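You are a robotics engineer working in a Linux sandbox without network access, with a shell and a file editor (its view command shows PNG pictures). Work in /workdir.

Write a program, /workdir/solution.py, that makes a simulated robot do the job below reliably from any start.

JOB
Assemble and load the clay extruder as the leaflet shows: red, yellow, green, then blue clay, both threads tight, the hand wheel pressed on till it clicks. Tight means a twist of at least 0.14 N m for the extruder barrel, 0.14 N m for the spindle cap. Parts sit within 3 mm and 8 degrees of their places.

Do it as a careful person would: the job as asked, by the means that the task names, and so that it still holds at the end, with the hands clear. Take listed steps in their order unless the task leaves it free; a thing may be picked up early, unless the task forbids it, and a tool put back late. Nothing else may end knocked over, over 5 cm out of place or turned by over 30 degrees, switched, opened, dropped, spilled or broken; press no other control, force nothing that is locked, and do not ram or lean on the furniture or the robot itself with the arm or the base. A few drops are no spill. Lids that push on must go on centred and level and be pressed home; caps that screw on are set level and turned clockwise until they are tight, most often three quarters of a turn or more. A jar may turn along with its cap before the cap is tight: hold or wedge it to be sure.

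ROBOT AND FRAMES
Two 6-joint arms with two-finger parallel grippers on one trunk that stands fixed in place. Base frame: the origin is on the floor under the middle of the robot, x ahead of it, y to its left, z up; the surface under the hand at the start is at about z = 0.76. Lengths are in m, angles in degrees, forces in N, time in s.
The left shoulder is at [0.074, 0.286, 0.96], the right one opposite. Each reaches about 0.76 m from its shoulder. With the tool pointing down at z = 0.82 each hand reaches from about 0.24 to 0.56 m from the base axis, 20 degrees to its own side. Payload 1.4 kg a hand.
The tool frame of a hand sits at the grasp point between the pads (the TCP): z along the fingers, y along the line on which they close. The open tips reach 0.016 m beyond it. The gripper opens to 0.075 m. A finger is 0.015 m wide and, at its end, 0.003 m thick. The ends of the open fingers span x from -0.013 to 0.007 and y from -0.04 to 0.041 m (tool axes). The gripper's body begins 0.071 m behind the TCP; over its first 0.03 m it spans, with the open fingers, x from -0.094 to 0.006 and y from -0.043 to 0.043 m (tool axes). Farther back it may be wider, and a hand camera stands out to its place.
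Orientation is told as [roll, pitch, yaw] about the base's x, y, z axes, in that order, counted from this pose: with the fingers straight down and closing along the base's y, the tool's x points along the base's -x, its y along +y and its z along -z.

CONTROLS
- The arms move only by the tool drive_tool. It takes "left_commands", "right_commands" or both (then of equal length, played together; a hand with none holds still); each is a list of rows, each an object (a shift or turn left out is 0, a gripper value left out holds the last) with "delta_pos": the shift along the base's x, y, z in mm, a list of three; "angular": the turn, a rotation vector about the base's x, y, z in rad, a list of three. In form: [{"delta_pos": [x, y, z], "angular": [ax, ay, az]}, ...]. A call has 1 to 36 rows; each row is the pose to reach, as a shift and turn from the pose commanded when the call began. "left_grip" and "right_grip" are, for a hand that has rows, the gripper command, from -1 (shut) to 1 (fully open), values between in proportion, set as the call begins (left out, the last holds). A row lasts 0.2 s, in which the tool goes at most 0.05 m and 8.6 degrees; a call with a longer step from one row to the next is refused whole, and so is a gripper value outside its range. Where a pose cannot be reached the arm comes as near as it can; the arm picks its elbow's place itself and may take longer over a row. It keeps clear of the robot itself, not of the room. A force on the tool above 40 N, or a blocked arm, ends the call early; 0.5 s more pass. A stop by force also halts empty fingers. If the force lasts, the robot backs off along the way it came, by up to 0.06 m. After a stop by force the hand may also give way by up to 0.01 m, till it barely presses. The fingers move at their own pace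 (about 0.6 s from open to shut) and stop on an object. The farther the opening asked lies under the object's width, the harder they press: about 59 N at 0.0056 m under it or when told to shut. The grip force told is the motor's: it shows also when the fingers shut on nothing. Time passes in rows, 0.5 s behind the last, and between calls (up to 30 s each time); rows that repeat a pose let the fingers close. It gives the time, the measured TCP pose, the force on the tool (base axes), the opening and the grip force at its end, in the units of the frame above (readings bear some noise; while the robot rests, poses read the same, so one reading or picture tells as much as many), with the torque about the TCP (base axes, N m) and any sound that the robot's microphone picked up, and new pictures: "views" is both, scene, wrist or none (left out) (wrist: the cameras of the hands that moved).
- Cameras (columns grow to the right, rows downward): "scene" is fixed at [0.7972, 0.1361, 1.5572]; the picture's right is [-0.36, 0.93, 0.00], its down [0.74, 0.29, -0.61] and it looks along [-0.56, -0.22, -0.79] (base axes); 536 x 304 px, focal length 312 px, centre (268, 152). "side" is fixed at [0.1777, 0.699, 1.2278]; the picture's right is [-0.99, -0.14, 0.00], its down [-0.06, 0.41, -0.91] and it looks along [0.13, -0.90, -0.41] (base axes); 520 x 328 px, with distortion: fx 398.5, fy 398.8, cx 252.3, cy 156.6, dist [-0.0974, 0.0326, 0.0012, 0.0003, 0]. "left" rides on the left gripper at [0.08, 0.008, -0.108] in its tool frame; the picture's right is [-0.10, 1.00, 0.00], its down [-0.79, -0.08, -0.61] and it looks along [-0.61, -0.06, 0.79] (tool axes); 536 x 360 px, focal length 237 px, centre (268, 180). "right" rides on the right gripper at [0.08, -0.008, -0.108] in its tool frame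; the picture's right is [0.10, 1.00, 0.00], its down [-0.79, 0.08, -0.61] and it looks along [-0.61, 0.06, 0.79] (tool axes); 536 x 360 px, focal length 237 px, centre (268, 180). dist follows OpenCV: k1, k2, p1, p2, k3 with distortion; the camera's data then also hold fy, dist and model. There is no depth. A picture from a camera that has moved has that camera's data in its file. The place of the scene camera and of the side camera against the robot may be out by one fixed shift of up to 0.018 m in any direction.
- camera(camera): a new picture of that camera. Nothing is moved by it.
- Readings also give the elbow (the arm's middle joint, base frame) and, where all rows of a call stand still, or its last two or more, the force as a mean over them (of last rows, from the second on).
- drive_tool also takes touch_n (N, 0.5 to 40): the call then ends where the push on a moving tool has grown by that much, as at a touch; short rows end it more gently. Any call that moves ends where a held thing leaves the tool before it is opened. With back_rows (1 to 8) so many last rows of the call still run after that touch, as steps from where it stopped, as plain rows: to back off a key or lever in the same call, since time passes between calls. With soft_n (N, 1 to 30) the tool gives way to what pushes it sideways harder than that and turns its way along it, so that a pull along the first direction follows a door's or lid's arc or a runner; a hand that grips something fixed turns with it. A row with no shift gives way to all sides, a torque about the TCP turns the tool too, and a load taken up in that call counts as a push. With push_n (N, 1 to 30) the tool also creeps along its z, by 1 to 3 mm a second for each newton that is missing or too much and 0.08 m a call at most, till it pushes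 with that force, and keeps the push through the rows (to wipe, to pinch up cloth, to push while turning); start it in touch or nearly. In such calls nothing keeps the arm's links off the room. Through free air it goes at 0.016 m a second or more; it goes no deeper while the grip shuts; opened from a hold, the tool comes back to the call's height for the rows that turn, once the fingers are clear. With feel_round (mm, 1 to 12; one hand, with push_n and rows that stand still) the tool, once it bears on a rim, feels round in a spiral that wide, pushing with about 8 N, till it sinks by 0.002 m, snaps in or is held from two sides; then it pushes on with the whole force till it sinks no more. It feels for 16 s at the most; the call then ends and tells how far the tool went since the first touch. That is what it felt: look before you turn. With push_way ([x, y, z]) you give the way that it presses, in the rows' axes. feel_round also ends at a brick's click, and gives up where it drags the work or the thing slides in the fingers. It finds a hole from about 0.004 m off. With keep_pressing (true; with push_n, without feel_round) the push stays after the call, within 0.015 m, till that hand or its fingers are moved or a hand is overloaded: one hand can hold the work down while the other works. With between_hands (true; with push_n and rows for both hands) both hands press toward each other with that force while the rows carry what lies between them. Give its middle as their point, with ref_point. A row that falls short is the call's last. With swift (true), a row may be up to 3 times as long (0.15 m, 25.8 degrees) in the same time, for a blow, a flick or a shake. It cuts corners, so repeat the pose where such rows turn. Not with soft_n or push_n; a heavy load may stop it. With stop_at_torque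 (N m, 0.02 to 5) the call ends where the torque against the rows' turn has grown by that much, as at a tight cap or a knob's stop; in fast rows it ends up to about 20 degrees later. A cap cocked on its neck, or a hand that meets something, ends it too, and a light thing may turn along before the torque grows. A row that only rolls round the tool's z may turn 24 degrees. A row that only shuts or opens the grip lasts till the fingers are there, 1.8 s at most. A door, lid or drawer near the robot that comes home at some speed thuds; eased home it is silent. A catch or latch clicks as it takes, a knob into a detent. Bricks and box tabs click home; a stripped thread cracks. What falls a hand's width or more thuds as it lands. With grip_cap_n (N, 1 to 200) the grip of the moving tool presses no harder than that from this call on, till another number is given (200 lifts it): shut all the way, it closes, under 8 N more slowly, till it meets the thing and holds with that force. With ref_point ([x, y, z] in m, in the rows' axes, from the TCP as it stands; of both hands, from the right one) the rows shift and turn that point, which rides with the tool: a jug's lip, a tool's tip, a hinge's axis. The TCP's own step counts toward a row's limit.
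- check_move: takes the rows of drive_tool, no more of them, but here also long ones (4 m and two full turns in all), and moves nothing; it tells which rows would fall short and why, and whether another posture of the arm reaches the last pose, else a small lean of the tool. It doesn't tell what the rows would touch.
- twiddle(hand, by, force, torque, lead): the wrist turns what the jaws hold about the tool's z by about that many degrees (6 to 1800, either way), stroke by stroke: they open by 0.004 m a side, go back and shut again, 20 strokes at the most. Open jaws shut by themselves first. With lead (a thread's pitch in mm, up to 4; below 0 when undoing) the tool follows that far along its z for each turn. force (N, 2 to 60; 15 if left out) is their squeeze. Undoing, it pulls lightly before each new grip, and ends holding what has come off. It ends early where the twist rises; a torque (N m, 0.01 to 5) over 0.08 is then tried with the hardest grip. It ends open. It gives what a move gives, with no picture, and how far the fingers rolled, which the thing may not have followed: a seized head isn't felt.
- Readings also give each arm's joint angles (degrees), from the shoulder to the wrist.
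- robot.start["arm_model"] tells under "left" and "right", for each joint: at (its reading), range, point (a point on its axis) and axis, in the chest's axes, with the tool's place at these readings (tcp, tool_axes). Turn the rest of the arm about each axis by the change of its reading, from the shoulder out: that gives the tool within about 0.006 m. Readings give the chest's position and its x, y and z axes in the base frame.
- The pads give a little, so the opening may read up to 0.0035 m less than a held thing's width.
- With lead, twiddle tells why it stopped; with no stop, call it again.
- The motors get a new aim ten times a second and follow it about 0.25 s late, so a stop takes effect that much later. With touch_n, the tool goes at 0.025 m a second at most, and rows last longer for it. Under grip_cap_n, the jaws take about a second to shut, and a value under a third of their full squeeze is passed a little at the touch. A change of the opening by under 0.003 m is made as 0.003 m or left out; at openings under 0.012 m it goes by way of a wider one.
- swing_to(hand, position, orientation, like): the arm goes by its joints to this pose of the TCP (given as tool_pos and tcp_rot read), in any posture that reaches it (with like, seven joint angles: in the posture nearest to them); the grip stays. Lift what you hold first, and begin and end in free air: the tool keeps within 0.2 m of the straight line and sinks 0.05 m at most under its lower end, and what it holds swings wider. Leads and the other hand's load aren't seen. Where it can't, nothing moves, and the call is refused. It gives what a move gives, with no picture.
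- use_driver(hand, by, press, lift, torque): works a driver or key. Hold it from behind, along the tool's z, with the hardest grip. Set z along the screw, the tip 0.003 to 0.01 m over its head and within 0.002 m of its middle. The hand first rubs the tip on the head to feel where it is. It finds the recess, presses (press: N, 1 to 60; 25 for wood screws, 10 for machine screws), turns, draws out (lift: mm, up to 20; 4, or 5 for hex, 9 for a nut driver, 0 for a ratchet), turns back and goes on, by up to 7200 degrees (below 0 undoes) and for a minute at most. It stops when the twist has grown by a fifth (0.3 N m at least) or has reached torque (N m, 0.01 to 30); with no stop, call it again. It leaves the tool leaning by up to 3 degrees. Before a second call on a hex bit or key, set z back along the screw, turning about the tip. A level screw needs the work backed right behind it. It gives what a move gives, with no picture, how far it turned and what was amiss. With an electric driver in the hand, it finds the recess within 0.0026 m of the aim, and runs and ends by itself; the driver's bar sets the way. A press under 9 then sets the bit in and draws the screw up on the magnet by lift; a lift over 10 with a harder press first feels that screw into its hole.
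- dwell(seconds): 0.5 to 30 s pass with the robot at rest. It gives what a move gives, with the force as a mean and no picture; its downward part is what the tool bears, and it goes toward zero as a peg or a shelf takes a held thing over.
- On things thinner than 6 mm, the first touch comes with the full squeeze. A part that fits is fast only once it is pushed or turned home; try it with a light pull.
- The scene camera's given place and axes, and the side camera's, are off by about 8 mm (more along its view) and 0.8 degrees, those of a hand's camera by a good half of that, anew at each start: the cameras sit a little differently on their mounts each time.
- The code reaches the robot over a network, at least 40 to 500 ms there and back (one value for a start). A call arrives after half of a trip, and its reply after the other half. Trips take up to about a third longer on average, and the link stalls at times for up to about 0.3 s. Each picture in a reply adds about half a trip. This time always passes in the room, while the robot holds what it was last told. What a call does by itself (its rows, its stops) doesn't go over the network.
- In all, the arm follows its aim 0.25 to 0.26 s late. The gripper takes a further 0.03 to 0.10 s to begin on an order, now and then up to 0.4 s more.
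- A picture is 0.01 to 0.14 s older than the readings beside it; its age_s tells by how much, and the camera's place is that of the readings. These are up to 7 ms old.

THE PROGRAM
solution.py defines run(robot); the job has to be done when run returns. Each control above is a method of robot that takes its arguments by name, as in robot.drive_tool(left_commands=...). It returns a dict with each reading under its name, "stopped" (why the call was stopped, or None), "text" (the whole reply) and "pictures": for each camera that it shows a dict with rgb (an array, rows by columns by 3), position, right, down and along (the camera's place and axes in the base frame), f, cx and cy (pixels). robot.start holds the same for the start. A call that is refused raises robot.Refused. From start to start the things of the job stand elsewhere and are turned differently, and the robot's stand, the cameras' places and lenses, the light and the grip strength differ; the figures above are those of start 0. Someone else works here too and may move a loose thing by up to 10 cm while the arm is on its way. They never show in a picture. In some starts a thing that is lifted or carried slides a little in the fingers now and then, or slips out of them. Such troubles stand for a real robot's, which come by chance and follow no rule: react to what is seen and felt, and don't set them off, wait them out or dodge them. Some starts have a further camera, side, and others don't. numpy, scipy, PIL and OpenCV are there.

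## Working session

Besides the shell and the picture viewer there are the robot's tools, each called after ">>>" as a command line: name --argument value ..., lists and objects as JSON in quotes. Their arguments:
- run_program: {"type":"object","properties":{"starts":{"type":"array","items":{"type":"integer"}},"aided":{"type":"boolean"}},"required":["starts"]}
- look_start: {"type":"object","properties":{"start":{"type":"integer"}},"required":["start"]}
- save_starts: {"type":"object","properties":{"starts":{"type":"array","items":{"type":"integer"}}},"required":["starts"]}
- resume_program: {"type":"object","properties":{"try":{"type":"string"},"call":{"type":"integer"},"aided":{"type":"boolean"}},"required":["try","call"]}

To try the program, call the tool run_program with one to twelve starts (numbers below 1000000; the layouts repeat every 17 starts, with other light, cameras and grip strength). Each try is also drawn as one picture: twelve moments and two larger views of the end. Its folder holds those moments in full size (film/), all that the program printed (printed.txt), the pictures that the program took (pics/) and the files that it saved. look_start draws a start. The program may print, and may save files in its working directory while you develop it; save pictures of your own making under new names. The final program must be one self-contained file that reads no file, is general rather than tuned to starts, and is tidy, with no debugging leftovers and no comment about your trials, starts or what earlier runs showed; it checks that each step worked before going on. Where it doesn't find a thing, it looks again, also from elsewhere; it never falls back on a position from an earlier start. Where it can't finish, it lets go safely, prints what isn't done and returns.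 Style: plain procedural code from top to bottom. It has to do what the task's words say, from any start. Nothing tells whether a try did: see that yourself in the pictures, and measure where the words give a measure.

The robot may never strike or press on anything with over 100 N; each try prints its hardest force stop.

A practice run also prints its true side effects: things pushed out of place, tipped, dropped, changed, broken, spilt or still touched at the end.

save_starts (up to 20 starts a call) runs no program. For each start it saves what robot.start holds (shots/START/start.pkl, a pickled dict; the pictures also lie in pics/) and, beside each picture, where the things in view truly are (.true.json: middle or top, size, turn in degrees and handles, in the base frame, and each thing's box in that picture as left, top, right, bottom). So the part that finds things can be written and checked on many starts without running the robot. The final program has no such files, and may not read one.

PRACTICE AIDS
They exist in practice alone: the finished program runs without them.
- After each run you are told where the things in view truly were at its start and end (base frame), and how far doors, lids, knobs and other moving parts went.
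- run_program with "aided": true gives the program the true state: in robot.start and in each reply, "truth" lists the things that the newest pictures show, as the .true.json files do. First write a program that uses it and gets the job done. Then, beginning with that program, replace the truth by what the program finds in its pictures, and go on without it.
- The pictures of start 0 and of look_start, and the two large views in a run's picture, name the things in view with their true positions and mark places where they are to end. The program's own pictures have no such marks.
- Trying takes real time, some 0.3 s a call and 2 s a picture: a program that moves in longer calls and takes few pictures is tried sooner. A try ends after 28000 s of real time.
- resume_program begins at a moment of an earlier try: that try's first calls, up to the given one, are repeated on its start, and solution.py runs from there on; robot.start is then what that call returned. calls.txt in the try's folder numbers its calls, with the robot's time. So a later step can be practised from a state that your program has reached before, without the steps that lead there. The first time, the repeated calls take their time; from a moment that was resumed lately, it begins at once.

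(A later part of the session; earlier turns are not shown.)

>>> run_program --starts '[68,72,76,77,78,79]'

```text
start 68: the program ran to its end; ended at 1128 s after 579 calls; force stops 0; side effects: none; picture: runs/048_start68/film.png
truly, at the start (base frame, m): brass die middle [0.212, 0.064, 0.769], turned 131.0 degrees; clay pellet middle [0.286, -0.225, 0.778], turned -68.0 degrees; clay pellet middle [0.278, -0.109, 0.778], turned 66.0 degrees; clay pellet middle [0.316, -0.078, 0.778], turned -89.0 degrees; clay pellet middle [0.209, -0.254, 0.771], turned -98.0 degrees; piston middle [0.252, 0.008, 0.776], turned -12.0 degrees; extruder barrel middle [0.394, 0.224, 0.788], turned -78.0 degrees; spindle cap middle [0.42, -0.379, 0.774], turned 170.0 degrees; hand wheel middle [0.466, -0.332, 0.782], turned -34.0 degrees; extruder board middle [0.37, -0.04, 0.764], turned -90.0 degrees; extruder stand middle [0.42, -0.04, 0.799], turned -90.0 degrees; extruder leaflet middle [0.671, -0.004, 0.893], turned -90.0 degrees; burnt clay offcut middle [0.69, -0.376, 0.764], turned -38.0 degrees
truly, at the end (base frame, m): brass die middle [0.421, -0.04, 0.829], turned -172.0 degrees; clay pellet middle [0.421, -0.04, 0.844], turned -109.0 degrees; clay pellet middle [0.42, -0.04, 0.862], turned 36.0 degrees; clay pellet middle [0.42, -0.04, 0.88], turned -94.0 degrees; clay pellet middle [0.421, -0.04, 0.898], turned -91.0 degrees; piston middle [0.42, -0.04, 0.914], turned -57.0 degrees; extruder barrel middle [0.42, -0.04, 0.869], turned 153.0 degrees; spindle cap middle [0.42, -0.04, 0.947], turned 139.0 degrees; hand wheel middle [0.42, -0.04, 0.985], turned 7.0 degrees; extruder board middle [0.37, -0.04, 0.764], turned -90.0 degrees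; extruder stand middle [0.42, -0.04, 0.799], turned -90.0 degrees
die is in place
barrel is in place
red is in place
yellow is in place
green is in place
blue is in place
piston is in place
cap is in place
wheel is in place

start 72: the program ran to its end; ended at 1374 s after 556 calls; force stops 0; side effects: none; picture: runs/048_start72/film.png
truly, at the start (base frame, m): brass die middle [0.466, 0.02, 0.774], turned -117.0 degrees; clay pellet middle [0.358, 0.066, 0.77], turned 89.0 degrees; clay pellet middle [0.461, -0.252, 0.778], turned -126.0 degrees; clay pellet middle [0.46, -0.027, 0.778], turned -35.0 degrees; clay pellet middle [0.477, -0.137, 0.778], turned -132.0 degrees; piston middle [0.617, 0.217, 0.776], turned -74.0 degrees; extruder barrel middle [0.471, 0.119, 0.788], turned -65.0 degrees; spindle cap middle [0.383, -0.072, 0.779], turned 161.0 degrees; hand wheel middle [0.388, -0.256, 0.782], turned 115.0 degrees; extruder board middle [0.52, -0.04, 0.764], turned -90.0 degrees; extruder stand middle [0.57, -0.04, 0.799], turned -90.0 degrees
truly, at the end (base frame, m): brass die middle [0.57, -0.041, 0.829], turned -149.0 degrees; clay pellet middle [0.569, -0.04, 0.844], turned 102.0 degrees; clay pellet middle [0.569, -0.04, 0.862], turned -107.0 degrees; clay pellet middle [0.57, -0.04, 0.88], turned -34.0 degrees; clay pellet middle [0.57, -0.041, 0.898], turned -102.0 degrees; piston middle [0.57, -0.04, 0.914], turned -96.0 degrees; extruder barrel middle [0.569, -0.04, 0.869], turned 163.0 degrees; spindle cap middle [0.569, -0.04, 0.947], turned -169.0 degrees; hand wheel middle [0.569, -0.04, 0.985], turned 100.0 degrees
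truly, parts that move: cat's head turns from -20 (shut) to 20 (open) degrees: -0 at the start, -0 to -0 on the way, -0 at the end
die is in place
barrel is in place
red is in place
yellow is in place
green is in place
blue is in place
piston is in place
cap is in place
wheel is in place

start 76: the program ran to its end; ended at 1027 s after 522 calls; force stops 0; side effects: none; picture: runs/048_start76/film.png
truly, at the start (base frame, m): brass die middle [0.258, -0.123, 0.774], turned 2.0 degrees; clay pellet middle [0.323, 0.099, 0.778], turned 69.0 degrees; clay pellet middle [0.255, 0.191, 0.778], turned 79.0 degrees; clay pellet middle [0.444, -0.114, 0.778], turned 31.0 degrees; clay pellet middle [0.419, 0.101, 0.778], turned 7.0 degrees; piston middle [0.207, 0.173, 0.767], turned -97.0 degrees; extruder barrel middle [0.475, 0.256, 0.788], turned 93.0 degrees; spindle cap middle [0.506, -0.341, 0.774], turned -122.0 degrees; hand wheel middle [0.311, -0.309, 0.777], turned 178.0 degrees; extruder board middle [0.37, 0.01, 0.764], turned -90.0 degrees; extruder stand middle [0.42, 0.01, 0.799], turned -90.0 degrees; extruder leaflet middle [0.667, -0.01, 0.893], turned -88.0 degrees
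truly, at the end (base frame, m): brass die middle [0.42, 0.01, 0.829], turned -42.0 degrees; clay pellet middle [0.419, 0.011, 0.844], turned 68.0 degrees; clay pellet middle [0.42, 0.011, 0.862], turned 34.0 degrees; clay pellet middle [0.42, 0.01, 0.88], turned 44.0 degrees; clay pellet middle [0.42, 0.01, 0.898], turned 74.0 degrees; piston middle [0.419, 0.01, 0.914], turned 143.0 degrees; extruder barrel middle [0.42, 0.01, 0.869], turned -175.0 degrees; spindle cap middle [0.42, 0.01, 0.947], turned 26.0 degrees; hand wheel middle [0.42, 0.01, 0.985], turned -52.0 degrees; extruder board middle [0.37, 0.01, 0.764], turned -90.0 degrees; extruder stand middle [0.42, 0.01, 0.799], turned -90.0 degrees
truly, parts that move: cat's head turns from -20 (shut) to 20 (open) degrees: -0 at the start, -0 to -0 on the way, -0 at the end
die is in place
barrel is in place
red is in place
yellow is in place
green is in place
blue is in place
piston is in place
cap is in place
wheel is in place

start 77: the program ran to its end; ended at 1368 s after 777 calls; force stops 0; side effects: none; picture: runs/048_start77/film.png
truly, at the start (base frame, m): brass die middle [0.258, 0.096, 0.765], turned 103.0 degrees; clay pellet middle [0.315, 0.082, 0.778], turned 132.0 degrees; clay pellet middle [0.431, -0.212, 0.778], turned 166.0 degrees; clay pellet middle [0.4, -0.167, 0.778], turned 119.0 degrees; clay pellet middle [0.429, -0.107, 0.778], turned 50.0 degrees; piston middle [0.438, 0.338, 0.776], turned -11.0 degrees; extruder barrel middle [0.305, 0.333, 0.786], turned -22.0 degrees; spindle cap middle [0.28, -0.113, 0.78], turned -160.0 degrees; hand wheel middle [0.535, -0.215, 0.782], turned 142.0 degrees; extruder board middle [0.42, 0.06, 0.764],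 turned -90.0 degrees; extruder stand middle [0.47, 0.06, 0.799], turned -90.0 degrees
truly, at the end (base frame, m): brass die middle [0.47, 0.06, 0.829], turned -13.0 degrees; clay pellet middle [0.471, 0.061, 0.844], turned 163.0 degrees; clay pellet middle [0.47, 0.061, 0.862], turned 138.0 degrees; clay pellet middle [0.47, 0.06, 0.88], turned 142.0 degrees; clay pellet middle [0.471, 0.06, 0.898], turned 79.0 degrees; piston middle [0.471, 0.06, 0.914], turned -42.0 degrees; extruder barrel middle [0.47, 0.06, 0.869], turned 177.0 degrees; spindle cap middle [0.47, 0.06, 0.947], turned -121.0 degrees; hand wheel middle [0.47, 0.06, 0.985], turned 153.0 degrees; extruder board middle [0.42, 0.06, 0.764], turned -90.0 degrees; extruder stand middle [0.47, 0.06, 0.799], turned -90.0 degrees
truly, parts that move: cat's head turns from -20 (shut) to 20 (open) degrees: -0 at the start, -0 to -0 on the way, -0 at the end
die: the die would not go into its seat
die: the die would not go into its seat
die is in place
barrel: the barrel does not show in the fingers
barrel: the barrel does not show in the fingers
barrel is in place
red is in place
yellow is in place
green is in place
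blue is in place
piston is in place
cap is in place
wheel is in place

start 78: the program ran to its end; ended at 992 s after 480 calls; force stops 0; side effects: none; picture: runs/048_start78/film.png
truly, at the start (base frame, m): brass die middle [0.332, -0.037, 0.774], turned 174.0 degrees; clay pellet middle [0.436, -0.088, 0.778], turned 75.0 degrees; clay pellet middle [0.342, 0.085, 0.778], turned 78.0 degrees; clay pellet middle [0.303, 0.038, 0.778], turned 2.0 degrees; clay pellet middle [0.335, 0.146, 0.778], turned -7.0 degrees; piston middle [0.362, 0.293, 0.776], turned 60.0 degrees; extruder barrel middle [0.416, 0.244, 0.788], turned 92.0 degrees; spindle cap middle [0.512, -0.156, 0.783], turned 75.0 degrees; hand wheel middle [0.351, -0.278, 0.782], turned -65.0 degrees; extruder board middle [0.42, 0.01, 0.764], turned -90.0 degrees; extruder stand middle [0.47, 0.01, 0.799], turned -90.0 degrees; extruder leaflet middle [0.7, -0.003, 0.893], turned -86.0 degrees
truly, at the end (base frame, m): brass die middle [0.47, 0.01, 0.829], turned 170.0 degrees; clay pellet middle [0.47, 0.01, 0.844], turned 29.0 degrees; clay pellet middle [0.47, 0.01, 0.862], turned 85.0 degrees; clay pellet middle [0.47, 0.01, 0.88], turned 19.0 degrees; clay pellet middle [0.471, 0.01, 0.898], turned -14.0 degrees; piston middle [0.47, 0.01, 0.914], turned 23.0 degrees; extruder barrel middle [0.47, 0.01, 0.869], turned -152.0 degrees; spindle cap middle [0.47, 0.01, 0.947], turned -127.0 degrees; hand wheel middle [0.47, 0.01, 0.985], turned -53.0 degrees
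die is in place
barrel is in place
red is in place
yellow is in place
green is in place
blue is in place
piston is in place
cap is in place
wheel is in place

start 79: the program ran to its end; ended at 1054 s after 501 calls; force stops 0; side effects: none; picture: runs/048_start79/film.png
truly, at the start (base frame, m): brass die middle [0.356, -0.079, 0.774], turned 180.0 degrees; clay pellet middle [0.366, -0.182, 0.778], turned -94.0 degrees; clay pellet middle [0.249, -0.243, 0.77], turned 90.0 degrees; clay pellet middle [0.395, -0.138, 0.778], turned 39.0 degrees; clay pellet middle [0.321, 0.048, 0.778], turned -149.0 degrees; piston middle [0.261, 0.091, 0.77], turned 90.0 degrees; extruder barrel middle [0.304, 0.221, 0.787], turned 82.0 degrees; spindle cap middle [0.444, -0.327, 0.777], turned 101.0 degrees; hand wheel middle [0.517, -0.298, 0.782], turned 71.0 degrees; extruder board middle [0.42, -0.04, 0.764], turned -90.0 degrees; extruder stand middle [0.47, -0.04, 0.799], turned -90.0 degrees; extruder leaflet middle [0.708, -0.094, 0.893], turned -87.0 degrees
truly, at the end (base frame, m): brass die middle [0.47, -0.039, 0.829], turned 172.0 degrees; clay pellet middle [0.47, -0.04, 0.844], turned -95.0 degrees; clay pellet middle [0.47, -0.039, 0.862], turned 20.0 degrees; clay pellet middle [0.471, -0.039, 0.88], turned 32.0 degrees; clay pellet middle [0.469, -0.04, 0.898], turned -164.0 degrees; piston middle [0.47, -0.04, 0.914], turned -28.0 degrees; extruder barrel middle [0.47, -0.04, 0.869], turned 155.0 degrees; spindle cap middle [0.47, -0.04, 0.947], turned -155.0 degrees; hand wheel middle [0.47, -0.04, 0.985], turned 99.0 degrees; extruder board middle [0.42, -0.04, 0.764], turned -90.0 degrees; extruder stand middle [0.47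, -0.04, 0.799], turned -90.0 degrees
die is in place
barrel is in place
red is in place
yellow is in place
green is in place
blue is in place
piston is in place
cap is in place
wheel is in place
```

```bash
cd /workdir && cmp solution.py final_046.py && echo same; ls runs/048_start77 runs/048_start77/film; cat runs/048_start77/printed.txt; ls runs/048_start77/pics | wc -l
```

```text
same
runs/048_start77:
calls.txt
film
film.png
pics
printed.txt
solution.py

runs/048_start77/film:
00_0s.png
01_39s.png
02_113s.png
03_160s.png
04_227s.png
05_318s.png
06_441s.png
07_620s.png
08_858s.png
09_1005s.png
10_1175s.png
11_1368s.png
die: the die would not go into its seat
die: the die would not go into its seat
die is in place
barrel: the barrel does not show in the fingers
barrel: the barrel does not show in the fingers
barrel is in place
red is in place
yellow is in place
green is in place
blue is in place
piston is in place
cap is in place
wheel is in place
458
```

View /workdir/runs/048_start77/film.png

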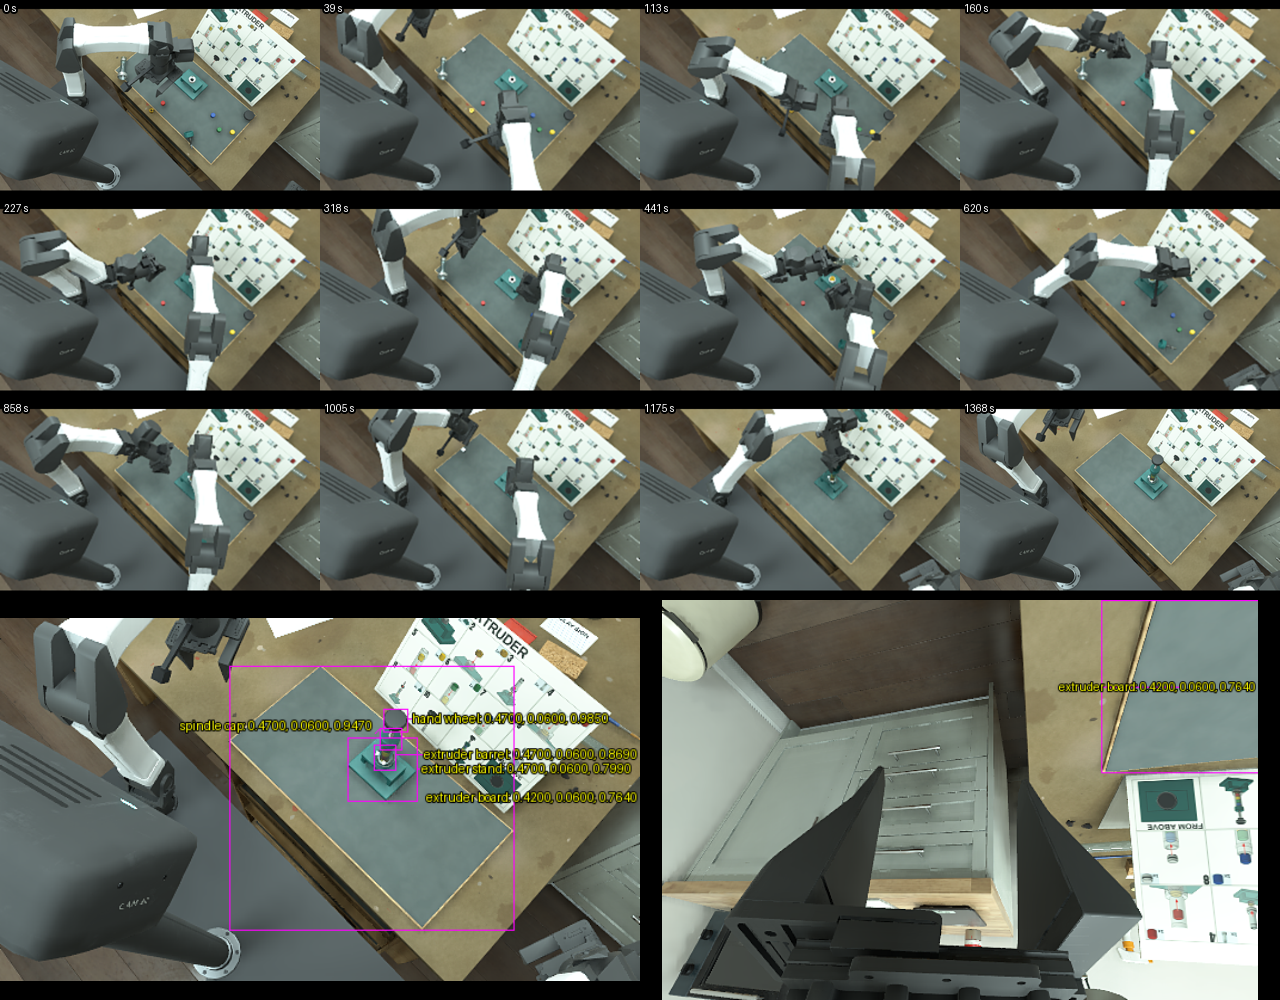

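```bash
cd /workdir && head -c 600 runs/048_start77/calls.txt; echo; wc -l runs/048_start77/calls.txt; awk 'NR<=420' runs/048_start77/calls.txt | cut -c1-150 | sed -n 40,200p
```

```text
1 2.7 s drive_tool
2 2.7 s camera
3 6.3 s drive_tool
4 9.2 s drive_tool
5 9.3 s camera
6 12.6 s drive_tool
7 12.6 s camera
8 15.8 s drive_tool
9 15.9 s camera
10 19.9 s drive_tool
11 19.9 s camera
12 23.1 s drive_tool
13 23.1 s camera
14 26.3 s drive_tool
15 29.2 s drive_tool
16 29.2 s camera
17 32.9 s drive_tool
18 33.0 s camera
19 35.7 s drive_tool
20 35.7 s camera
21 39.0 s drive_tool
22 39.1 s camera
23 42.1 s drive_tool
24 42.2 s camera
25 69.1 s drive_tool
26 69.1 s camera
27 73.9 s drive_tool
28 73.9 s camera
29 79.3 s drive_tool
30 83.3 s drive_tool
31 83.4 s camera
32 85.9 s drive_too
777 runs/048_start77/calls.txt
40 99.4 s drive_tool
41 101.4 s drive_tool
42 106.5 s drive_tool
43 106.6 s camera
44 112.9 s drive_tool
45 113.0 s camera
46 119.4 s drive_tool
47 122.6 s drive_tool
48 122.7 s camera
49 125.2 s drive_tool
50 125.2 s camera
51 126.3 s drive_tool
52 127.2 s drive_tool
53 129.0 s drive_tool
54 130.8 s drive_tool
55 132.5 s drive_tool
56 134.3 s drive_tool
57 136.1 s drive_tool
58 138.0 s drive_tool
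59 143.3 s drive_tool
60 147.4 s drive_tool
61 147.5 s camera
62 148.6 s camera
63 150.5 s drive_tool
64 151.5 s drive_tool
65 152.5 s drive_tool
66 153.4 s drive_tool
67 154.4 s drive_tool
68 155.4 s drive_tool
69 156.3 s drive_tool
70 157.3 s drive_tool
71 157.4 s camera
72 157.5 s camera
73 159.2 s drive_tool
74 160.2 s drive_tool
75 161.1 s drive_tool
76 162.1 s drive_tool
77 163.1 s drive_tool
78 164.1 s drive_tool
79 165.0 s drive_tool
80 166.0 s drive_tool
81 166.0 s camera
82 166.2 s camera
83 167.3 s drive_tool
84 167.5 s camera
85 167.6 s camera
86 169.7 s drive_tool
87 174.1 s drive_tool
88 174.9 s drive_tool
89 175.0 s camera
90 176.4 s camera
91 178.3 s drive_tool
92 180.6 s drive_tool
93 180.7 s camera
94 180.9 s camera
95 182.8 s drive_tool
96 187.2 s drive_tool
97 187.9 s drive_tool
98 188.0 s camera
99 188.2 s camera
100 190.1 s drive_tool
101 192.6 s drive_tool
102 192.7 s camera
103 192.8 s camera
104 193.9 s drive_tool
105 194.9 s drive_tool
106 195.9 s drive_tool
107 196.8 s drive_tool
108 197.8 s drive_tool
109 198.8 s drive_tool
110 198.8 s camera
111 199.0 s camera
112 200.1 s drive_tool
113 201.1 s drive_tool
114 202.1 s drive_tool
115 202.1 s camera
116 202.3 s camera
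117 204.1 s drive_tool
118 208.5 s drive_tool
119 209.2 s drive_tool
120 209.3 s camera
121 210.5 s camera
122 212.4 s drive_tool
123 215.2 s drive_tool
124 215.3 s camera
125 215.4 s camera
126 217.2 s drive_tool
127 221.5 s drive_tool
128 222.3 s drive_tool
129 222.3 s camera
130 223.6 s camera
131 225.5 s drive_tool
132 227.4 s drive_tool
133 231.3 s drive_tool
134 235.8 s drive_tool
135 235.9 s camera
136 237.8 s drive_tool
137 240.6 s drive_tool
138 240.6 s camera
139 240.8 s camera
140 242.7 s drive_tool
141 243.7 s drive_tool
142 244.6 s drive_tool
143 245.7 s drive_tool
144 246.7 s drive_tool
145 246.8 s camera
146 246.9 s camera
147 248.0 s drive_tool
148 249.0 s drive_tool
149 249.9 s drive_tool
150 250.0 s camera
151 250.2 s camera
152 252.1 s drive_tool
153 256.4 s drive_tool
154 257.2 s drive_tool
155 257.2 s camera
156 258.4 s camera
157 260.3 s drive_tool
158 263.4 s drive_tool
159 263.5 s camera
160 264.8 s camera
161 266.7 s drive_tool
162 271.1 s drive_tool
163 271.9 s drive_tool
164 271.9 s camera
165 272.1 s camera
166 274.0 s drive_tool
167 276.7 s drive_tool
168 276.8 s camera
169 277.0 s camera
170 278.9 s drive_tool
171 279.6 s drive_tool
172 279.7 s camera
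173 281.0 s camera
174 282.9 s drive_tool
175 285.6 s drive_tool
176 285.6 s camera
177 285.8 s camera
178 287.9 s drive_tool
179 292.3 s drive_tool
180 293.1 s drive_tool
181 293.1 s camera
182 293.3 s camera
183 295.2 s drive_tool
184 297.0 s drive_tool
185 301.2 s drive_tool
186 303.8 s drive_tool
187 303.8 s camera
188 306.9 s drive_tool
189 308.9 s drive_tool
190 310.7 s drive_tool
191 311.8 s drive_tool
192 313.8 s drive_tool
193 314.1 s camera
194 318.1 s drive_tool
195 318.1 s camera
196 324.9 s drive_tool
197 328.1 s drive_tool
198 328.1 s camera
199 330.6 s drive_tool
200 330.7 s camera
```

```bash
cd /workdir && cat src/h_job.py
```

```text
# ---------------------------------------------------------------- the job

PRESSES = (12, 17, 22, 28, 34, 40)


def mount(job, part):
    """Carry on with this part from whatever state it is in till it is home."""
    if part.state != "fitted":
        fetch(job, part)
        arm, part.turned, job.clicked = part.parent, 0.0, False
        set_in(job, arm, part)
        if part is job.wheel:
            press(job, arm, part.pad, PRESSES)
        leave_in_place(job, arm, part)
    if part.screws:
        screw_on(job, part)
    for _ in range(3):
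        depth = depth_seen(job, part)
        if depth is None:
            raise Trouble("the %s does not show in its place" % part.name)
        if depth > part.home - (6 if part.shape is PELLET else 2.5) * MM and (job.clicked or part is not job.wheel):
            return seat_part(job, part, part.home, 0.4 * MM)
        if part.screws:
            part.turned = THREAD - (part.home - depth - MM) / PITCH * 2 * np.pi
            break
        press_with_fingertips(job, part, PRESSES if part is job.wheel else (2, 3))
    raise Trouble("the %s is not home" % part.name)


def free_hands(job):
    """After trouble: give up a load that is gone, let go of all that is not carried, and lift the hands clear."""
    for arm in job.arms:
        if lost_load(arm):
            arm.held.state, arm.held = "lost", None
        if arm.held is None and job.reading[arm.name + "_grasp_force"] > 2 and arm.opening > 0.008:
            set_grip(job, arm, min(arm.opening + 0.02, OPEN), rows=2)
        back_off(job, arm)


def regroup(job, part, attempt):
    """Make sure again of the stand and of where the part is."""
    free_hands(job)
    for arm in job.arms:
        if arm.held is None:
            park(job, arm)
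    find_stand(job)
    if part.state == "held" and attempt % 2 == 0:
        set_down(job, part.parent, part)
    elif part.state in ("lost", "fitted") and depth_seen(job, part, 0.62 if attempt < 3 else 0.4) is None:
        part.state = "lost"


def persist(job, part):
    """Mount the part, beginning again from where things stand after each setback."""
    for attempt in range(10):
        try:
            if attempt:
                regroup(job, part, attempt)
            return mount(job, part)
        except job.setbacks as trouble:
            print("%s: %s" % (part.name, trouble))
    raise Trouble("gave up on the %s" % part.name)


def may_roll_off(job, part):
    """Whether the part lies on its side across or beyond the board's edge that is next to the bench's edge."""
    on_board = apply(inverse(job.board.pose) @ world_pose(part), part.shape.balls[:, :3])
    return part.state == "loose" and abs(axis_of(part)[2]) < 0.6 and on_board[:, 0].min() < 0.008 - BOARD_HALF[0]


def secure(job, part):
    """Lay a part that may roll off the bench farther in, before the work shakes the board."""
    for _ in range(3):
        try:
            if may_roll_off(job, part):
                take_up(job, part, to_seat=False)
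            if part.state == "held":
                set_down(job, part.parent, part)
            return
        except job.setbacks as trouble:
            print("%s: %s" % (part.name, trouble))
            free_hands(job)


def withdraw(job):
    """Lay down what is still held and take both hands away."""
    for attempt in range(4):
        try:
            free_hands(job)
            for arm in job.arms:
                if arm.held is not None and attempt < 2:
                    set_down(job, arm, arm.held)
                elif arm.held is not None:
                    let_down(job, arm, arm.held)
            for arm in job.arms:
                park(job, arm)
            return
        except job.setbacks as trouble:
            print("withdrawing: %s" % trouble)


def run(robot):
    job = new_job(robot)
    waiting = list(job.parts)
    try:
        find_board(job)
        find_parts(job)
        for part in reversed(waiting[2:]):
            secure(job, part)
        while waiting:
            persist(job, waiting[0])
            print("%s is in place" % waiting.pop(0).name)
    except job.setbacks as trouble:
        print("%s; not done: %s" % (trouble, ", ".join(part.name for part in waiting)))
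    withdraw(job)
```

```bash
cd /workdir && cat src/g_fit.py
```

```text
# ---------------------------------------------------------------- pushing and turning home

def depth_in_seat(job, part):
    return seat_of(job, part)[2, 3] - lower_end(part)[2]


def entry_depth(arm, part):
    """How deep the held part goes in unforced before its thread, its seat or the fingertips stop it."""
    bare = apply(tool_pose(arm), TIP_CORNERS)[:, 2].min() - lower_end(part)[2]
    return min(part.entry, bare - 0.3 * MM) if part.plug else part.entry


def stir(job, arm, part, force, radius):
    """Bear down lightly and circle, so that the part finds its way in."""
    angles = np.arange(16) * np.pi / 4
    shifts = radius * np.minimum(0.25 + angles / (2 * np.pi), 1) * np.array([np.cos(angles), np.sin(angles)])
    motion = jacobian(arm, lower_end(part)) * np.array([1, 1, 1, 0.03, 0.03, 0.03])[:, None]
    steps = (np.linalg.pinv(np.vstack([motion, np.diag([0.1, 0.3, 0.15, 0.02, 0.02, 0.05])]))[:, :2] @ shifts).T
    leads = np.tanh(np.diff(steps, axis=0, prepend=0) / (0.08 * DEG)) * arm.drag * (1 - SHOULDER)
    rest = arm.q + arm.sag + SHOULDER * arm.drag + bearing_down(arm, arm.q, part.pad, force)
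    drive(job, arm, [rest, *(rest + steps + leads), rest, rest])


def relax(job, arm):
    drive(job, arm, [arm.q + arm.sag])


def set_in(job, arm, part):
    """Line the held part up and lower it into its seat. Where it catches on the rim, stir, or lift it and try again."""
    for attempt in range(4):
        align(job, arm, part, attempt > 0)
        depth = entry_depth(arm, part)
        lower_to(job, arm, part, seat_of(job, part)[2, 3] - depth - 0.5 * MM, free=False)
        for force, radius in ((1, 1.5), (2, 2.5), (3.5, 3)):
            note("set", part.name, depth_in_seat(job, part) / MM, depth / MM)
            if depth_in_seat(job, part) < depth - 1.5 * MM:
                stir(job, arm, part, force, radius * MM)
        relax(job, arm)
        measure_load(job, arm, part)
        note("set in", part.name, depth_in_seat(job, part) / MM, (seat_of(job, part)[:3, 3] - lower_end(part)) / MM)
        off_centre = norm(level(seat_of(job, part)[:3, 3] - lower_end(part)))
        if depth_in_seat(job, part) > (0.65 - 0.08 * attempt) * depth and off_centre < 2.5 * MM:
            return
        lower_to(job, arm, part, seat_of(job, part)[2, 3] + 0.012, free=False)
    raise Trouble("the %s would not go into its seat" % part.name)


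def seat_part(job, part, depth, doubt_in_depth=MM):
    """From now on the part belongs to the stand."""
    matrix = seat_of(job, part) @ pose(EZ * (part.shape.half - depth))
    put(job, part, "fitted", job.stand, matrix, [0.2 * MM, 0.2 * MM, doubt_in_depth], 0.2 * DEG)


def leave_in_place(job, arm, part):
    arm.held = None
    seat_part(job, part, part.entry if part.screws else depth_in_seat(job, part))
    set_grip(job, arm, wide_enough(part) if part.plug else OPEN, rows=2)
    back_off(job, arm, hand_balls([0, OPEN / 2, OPEN]))


def clay_at(view, name, points):
    """How much these points in the barrel look like this clay through the glass."""
    return sampled(hue_map(view, *HUES_IN_GLASS[name]) * view.free, 1, np.float32(project(view, points)[None]))[0]


def depth_by_colour(job, views, part):
    """How deep the clay shows in the barrel, and how much of it has its colour there."""
    mouth, depths = seat_of(job, part)[:3, 3], np.arange(-22, part.home / MM + 4) * MM
    back, colour, count = inverse(world_pose(job.barrel)), 0, 0
    for view in views:
        eye = view.camera[:3, 3]
        for angle in bearing(eye - mouth) + np.array([-30, 0, 30]) * DEG:
            points = mouth + 9 * MM * heading(angle) - np.outer(depths, EZ)
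            seen = free_share(BARREL.solids, apply(back, eye), apply(back, points), 0) == 1
            seen &= sampled(np.float32(view.free), 1, np.float32(project(view, points)[None]))[0] > 0.9
            colour += np.convolve(seen * clay_at(view, part.name, points), np.ones(17), "valid")
            count += np.convolve(seen, np.ones(17), "valid")
    best = np.argmax(colour - 0.4 * count + 300 * depths[16:])
    return depths[16 + best] + MM, 1.5 * colour[best] / (count[best] + 5)


def blue_lies_bare(job, view):
    """Whether the place of the blue clay's top looks as blue as its side, from 0 to 1."""
    top = apply(seat_of(job, job.piston), -EZ * job.piston.home)
    front = bearing(view.camera[:3, 3] - top)
    side = [top + 9 * MM * heading(front + angle) - EZ * drop for angle in (-0.4, 0, 0.4) for drop in (0.009, 0.013)]
    colours = [np.median(sampled(view.rgb, 1, np.float32(project(view, points)[None]))[0], 0)
               for points in (ring_of_points(top - 2 * MM * heading(front), 3 * MM), side)]
    at_top, at_side = (1 - (red + green) / (2 * blue + 1) for red, green, blue in colours)
    return np.clip((at_top / max(at_side, 0.2) - 0.65) / 0.3, 0, 1)


def depth_by_outline(job, views, part):
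    """How deep the piston shows in the barrel, and how well; at home it covers the blue clay."""
    depths = np.arange(-3 * MM, part.home + 2 * MM, 0.5 * MM)
    hearts, table = apply(seat_of(job, part), np.outer(part.shape.half - depths, EZ)), ready(views, part)
    axes = np.tile(EZ, (len(hearts), 1))
    merits = np.mean([likeness(view, view.camera, table, 1, hearts, axes) for view in views], 0)
    depth = depths[merits.argmax()]
    return depth, merits.max() / 0.2 - max(blue_lies_bare(job, view) for view in views) * (1 if depth > 8 * MM else 0.2)


def depth_seen(job, part, least=SEEN):
    """How deep the part sits on its seat as both hands see it, or None if it does not show there."""
    inside = part.plug and part is not job.die
    seat_part(job, part, depth_in_seat(job, part) if part.state == "fitted" else part.entry, 2 * MM)
    views = []
    for arm in sorted(job.arms, key=lambda one: norm(place_of(one) - place_of(part))):
        face_seat(job, arm, part)
        view = keep_view(job, look(job, arm, [] if inside else [part]))
        view.bench = view.free
        views += [view] * shows_stand(job, view)
    if not views:
        raise Trouble("the stand is not where it was")
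    if inside:
        depth, share = (depth_by_outline if part is job.piston else depth_by_colour)(job, views, part)
        seat_part(job, part, depth)
    else:
        depth = depth_in_seat(job, part)
        weights = [view.count[part.name] + 1 for view in views]
        share = np.average([view.support[part.name] for view in views], weights=weights)
    note("depth", part.name, depth / MM, part.home / MM, share)
    return depth if share > least else None


def face_seat(job, arm, part):
    """Bring the camera to see the part on or in its seat."""
    top = apply(seat_of(job, part), EZ * (2 * part.shape.half - part.home))
    heart = apply(seat_of(job, part), EZ * (part.shape.half + part.shape.heart - part.home))
    rise = 0.6 if part.name in ("die", "piston") else 0.25
    point = top if part.name in ("die", "piston") else heart

    def merit(eyes):
        return -5 * norm(eyes - point) - 3 * abs(unit(eyes - point)[:, 2] - rise)

    points = np.vstack([point, ring_of_points(point, 0.015), round_the_boss(job)])
    go_and_face(job, arm, points, 0.13, 0.25, merit, job.parts + [job.stand])


def press(job, arm, point, forces):
    """Bear down at this point of the hand, harder and harder, till something clicks."""
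    for force in forces:
        if not job.clicked:
            aims = [arm.q + arm.sag + bearing_down(arm, arm.q, point, share * force) for share in (0.85, 1, 1, 1)]
            drive(job, arm, aims, may_stop=True)
            note("press", force, job.reading[arm.name + "_force"], job.clicked)
    relax(job, arm)


def press_with_fingertips(job, part, forces):
    """Set the shut fingertips on top of a part that sits too high, and bear down on it."""
    top, tip = apply(world_pose(part), EZ * part.shape.half), np.array([3, 0, 15.3]) * MM
    options = []
    for arm in job.arms:
        yaws, leans = np.meshgrid(bearing(top - arm.base) + np.array([-20, 0, 20]) * DEG, np.arange(0, 61, 10) * DEG)
        rotations = tool_rotation(yaws.ravel(), leans.ravel())
        q, room = joints_for(arm, pose(top - rotations @ tip, rotations))
        options += [(min(r, 15 * DEG) - 0.1 * lean, arm, one) for r, lean, one in zip(room, leans.ravel(), q)]
    _, arm, q = max(options, key=lambda option: option[0])
    reach = norm(level(top - arm.base))
    travel(job, arm, q - SHOULDER * 0.04 / reach, 0)
    look(job, arm)
    follow(job, arm, joint_line(arm.q, q - SHOULDER * 0.008 / reach), 0.01)

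    def miss():
        way = jacobian(arm, top)[:3, 1]
        shift = apply(world_pose(part), EZ * part.shape.half) - apply(tool_pose(arm), tip)
        return top, shift - way * shift[2] / way[2], way

    look(job, arm)
    nudge_onto(job, arm, miss, MM)
    sink = apply(tool_pose(arm), tip)[2] - top[2] + min(part.home - depth_in_seat(job, part), 0.01)
    follow(job, arm, joint_line(arm.q, arm.q + SHOULDER * sink / reach), 0.005, free=False)
    press(job, arm, tip, forces)
    back_off(job, arm, hand_balls([0, OPEN / 2, OPEN]))


# ---------------------------------------------------------------- screwing

THREAD, PITCH = 1080 * DEG, 2 * MM
PATH_STEP = 3 * DEG


def turning_range(job, arm, part, grip):
    """Joint angles for the longest clockwise stroke that the arm can make with this grip on the seated part."""
    headings = bearing(place_of(part) - arm.base) + np.arange(25, -26, -1) * PATH_STEP
    q, merit = postures_over(arm, part, grip, lower_end(part), headings)
    gaps = clearance(job, arm, q, hand_balls(OPEN), present(job), [part, other_arm(job, arm)])
    fine = (slack(q) > 8 * DEG) & (merit > -3) & (gaps > 0.012) & (abs(q[:, 4]) < 70 * DEG)
    stretch = max(np.split(np.arange(len(q)), np.flatnonzero(~fine)), key=len)
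    return q[stretch[fine[stretch]]]


def stroke(job, arm, part, path, speed, force):
    """Turn the gripped part along the path, bearing down on it. Tells the twist at the end."""
    rows = paced(arm, np.vstack([arm.q, path[1:]]), speed)
    push = np.array([bearing_down(arm, q, part.pad, force) for q in rows])
    aims = rows[1:] + arm.sag + last_directions(rows) * arm.drag + push[1:]
    before = tool_pose(arm)
    reading = drive(job, arm, [rows[0] + arm.sag + push[0], *aims, aims[-1]])
    angle = -twist_between(before, tool_pose(arm))[5]
    part.pose = shifted(part.pose, -EZ * np.clip(THREAD - part.turned, 0, max(angle, 0)) / (2 * np.pi) * PITCH)
    part.turned += angle
    note("stroke", part.turned / DEG, angle / DEG, reading[arm.name + "_ft_torque"][2], reading[arm.name + "_force"], arm.opening / MM)
    return reading[arm.name + "_ft_torque"][2]


def stroke_path(job, arm, part, grip):
    path = turning_range(job, arm, part, grip)
    if len(path) < 8:
        raise Trouble("there is no room to turn the %s" % part.name)
    return path


def reach_round(job, part):
    """Bring the open hand that has the longest stroke round the seated part."""
    options = [(arm, grip_in_part(part, 0.0, lean * DEG), lean) for arm in job.arms for lean in range(40, 91, 10)]
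    arm, grip, _ = max(options, key=lambda one: len(turning_range(job, one[0], part, one[1])) - abs(one[2] - 45) / 10)
    path = stroke_path(job, arm, part, grip)
    note("turning", arm.name, _, len(path))
    park(job, other_arm(job, arm))
    tool = tool_pose(arm, path[len(path) // 2])
    travel(job, arm, joints_for(arm, shifted(tool, -tool[:3, 2] * 0.075))[0], OPEN)
    if not shows(look(job, arm), part):
        raise Trouble("the %s does not show on its seat" % part.name)
    path = stroke_path(job, arm, part, grip)
    slide(job, arm, tool_pose(arm, path[len(path) // 2]), 0.015)
    return arm, grip


def is_tight(part, twists):
    """The joints' friction shows as a twist too, so only what rises well above the lightest twist counts."""
    rises = np.array(twists) - np.clip(min(twists, default=0), 0, 0.2)
    return (rises[-6:] > 0.35).sum() >= (2 if part.turned > THREAD else 5) or (rises[-10:] > 0.17).sum() >= 8


def screw_on(job, part):
    """Turn the seated part down its thread in long strokes, and then in short steps till it is tight."""
    arm, grip = reach_round(job, part)
    twists = []
    while not is_tight(part, twists):
        if part.turned > 1.7 * THREAD:
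            part.turned = 0.9 * THREAD
            raise Trouble("the %s does not get tight" % part.name)
        path = stroke_path(job, arm, part, grip)
        follow(job, arm, path[:norm(path - arm.q).argmin() + 1][::-1], 0.045)
        close_on(job, arm, part, 35)
        for _ in range(len(path) // 2):
            rest, loose = path[norm(path - arm.q).argmin():], int((THREAD - 55 * DEG - part.turned) / PATH_STEP)
            if len(rest) < 4 or is_tight(part, twists):
                break
            if loose > 3:
                stroke(job, arm, part, rest[:loose + 1], 0.043, 3)
            else:
                twists.append(stroke(job, arm, part, rest[:4], 0.014, 8))
        relax(job, arm)
        set_grip(job, arm, OPEN)
    back_off(job, arm, hand_balls([0, OPEN / 2, OPEN]))
    doubt(job, job.stand, [1.5 * MM, 1.5 * MM, 0], [0, 0, 2 * DEG])
```

```bash
cd /workdir && ls runs/048_start77/pics | head -130 | tr '\n' ' '; cat mont.py; cat z.py
```

```text
000_left.json 000_left.png 000_right.json 000_right.png 000_scene.json 000_scene.png 000_side.json 000_side.png 002_left.json 002_left.png 006_left.json 006_left.png 009_left.json 009_left.png 011_left.json 011_left.png 014_left.json 014_left.png 016_left.json 016_left.png 020_right.json 020_right.png 023_right.json 023_right.png 025_right.json 025_right.png 028_right.json 028_right.png 030_right.json 030_right.png 033_right.json 033_right.png 035_right.json 035_right.png 039_right.json 039_right.png 042_right.json 042_right.png 054_left.json 054_left.png 057_left.json 057_left.png 061_right.json 061_right.png 063_right.json 063_right.png 077_left.json 077_left.png 078_right.json 078_right.png 088_left.json 088_left.png 089_right.json 089_right.png 099_left.json 099_left.png 100_right.json 100_right.png 102_left.json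 102_left.png 103_right.json 103_right.png 108_left.json 108_left.png 109_right.json 109_right.png 113_left.json 113_left.png 114_right.json 114_right.png 118_left.json 118_left.png 119_right.json 119_right.png 123_left.json 123_left.png 124_right.json 124_right.png 131_left.json 131_left.png 132_right.json 132_right.png 136_left.json 136_left.png 137_right.json 137_right.png 142_left.json 142_left.png 143_right.json 143_right.png 147_left.json 147_left.png 148_right.json 148_right.png 152_left.json 152_left.png 153_right.json 153_right.png 159_left.json 159_left.png 163_left.json 163_left.png 164_right.json 164_right.png 170_left.json 170_left.png 171_right.json 171_right.png 175_left.json 175_left.png 176_right.json 176_right.png 181_left.json 181_left.png 182_right.json 182_right.png 185_left.json 185_left.png 186_right.json 186_right.png 191_left.json 191_left.png 192_right.json 192_right.png 195_left.json 195_left.png 196_right.json 196_right.png 199_left.json 199_left.png import sys,cv2,numpy as np
# usage: mont.py out cols scale rot files...
out,cols,sc,rot=sys.argv[1],int(sys.argv[2]),float(sys.argv[3]),int(sys.argv[4])
ims=[]
for f in sys.argv[5:]:
    im=cv2.imread(f)
    if rot: im=im[::-1,::-1].copy()
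    im=cv2.resize(im,None,fx=sc,fy=sc,interpolation=cv2.INTER_CUBIC if sc>1 else cv2.INTER_AREA)
    cv2.putText(im,f.split('/')[-1][:-4],(4,16),0,0.55,(0,255,255),2); ims.append(im)
H=max(i.shape[0] for i in ims);W=max(i.shape[1] for i in ims)
ims=[np.pad(i,((0,H-i.shape[0]),(0,W-i.shape[1]),(0,0))) for i in ims]
while len(ims)%cols: ims.append(ims[0]*0)
cv2.imwrite(out,np.vstack([np.hstack(ims[i:i+cols]) for i in range(0,len(ims),cols)]))
from dev import *
# z.py RUN N[:names] ... zoom about the parts
run=sys.argv[1];ims=[];R=int(sys.argv[2])
for a in sys.argv[3:]:
    job,arm,v,parts=load_look(run,int(a.split(':')[0]))
    look(job,arm,parts,v);print(a,{k:round(x,2) for k,x in v.support.items()})
    target=getattr(job,a.split(':')[1]) if ':' in a else parts[0]
    sc=int(round(280/R));im=up(v,sc);raw=im.copy()
    for th in scenery(job)+parts: draw(im,project(v,seen_edges(job,v,th,world_pose(th),v.camera)[:,:3]),(255,0,255),sc)
    u=(project(v,place_of(target))+.5)*sc
    ims+=[crop(raw,u,R*sc)[::-1,::-1],crop(im,u,R*sc)[::-1,::-1]]
sheet(ims,4)
```

```bash
cd /workdir && P=runs/048_start77/pics; python mont.py /tmp/m1.png 3 0.8 1 $P/061_right.png $P/063_right.png $P/077_left.png $P/078_right.png $P/108_left.png $P/109_right.png $P/118_left.png $P/119_right.png $P/147_left.png $P/148_right.png $P/195_left.png $P/196_right.png; ls $P | grep png | sed -n 66,170p | tr '\n' ' '
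```

```text
200_right.png 204_left.png 205_right.png 209_left.png 210_right.png 216_left.png 222_right.png 225_right.png 228_left.png 230_left.png 239_right.png 240_left.png 244_right.png 245_left.png 249_right.png 250_left.png 255_right.png 256_left.png 260_left.png 262_right.png 265_left.png 267_left.png 269_left.png 271_left.png 279_right.png 280_left.png 290_right.png 291_left.png 300_right.png 301_left.png 304_right.png 305_left.png 310_left.png 313_right.png 314_left.png 319_left.png 326_left.png 329_left.png 331_left.png 333_left.png 340_right.png 341_left.png 348_right.png 349_left.png 355_right.png 356_left.png 364_right.png 365_left.png 368_right.png 369_left.png 374_right.png 375_left.png 380_right.png 381_left.png 386_left.png 448_left.png 451_right.png 454_left.png 456_left.png 459_left.png 461_left.png 467_right.png 468_left.png 473_right.png 474_left.png 483_right.png 484_left.png 487_right.png 488_left.png 491_right.png 492_left.png 496_left.png 498_right.png 500_right.png 502_right.png 504_right.png 506_right.png 516_left.png 517_right.png 526_left.png 527_right.png 535_left.png 536_right.png 541_left.png 542_right.png 544_left.png 545_right.png 549_left.png 550_right.png 554_right.png 556_left.png 558_right.png 560_right.png 562_right.png 564_right.png 574_left.png 575_right.png 580_left.png 581_right.png 584_left.png 585_right.png 588_left.png 589_right.png 593_left.png 595_right.png 
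```

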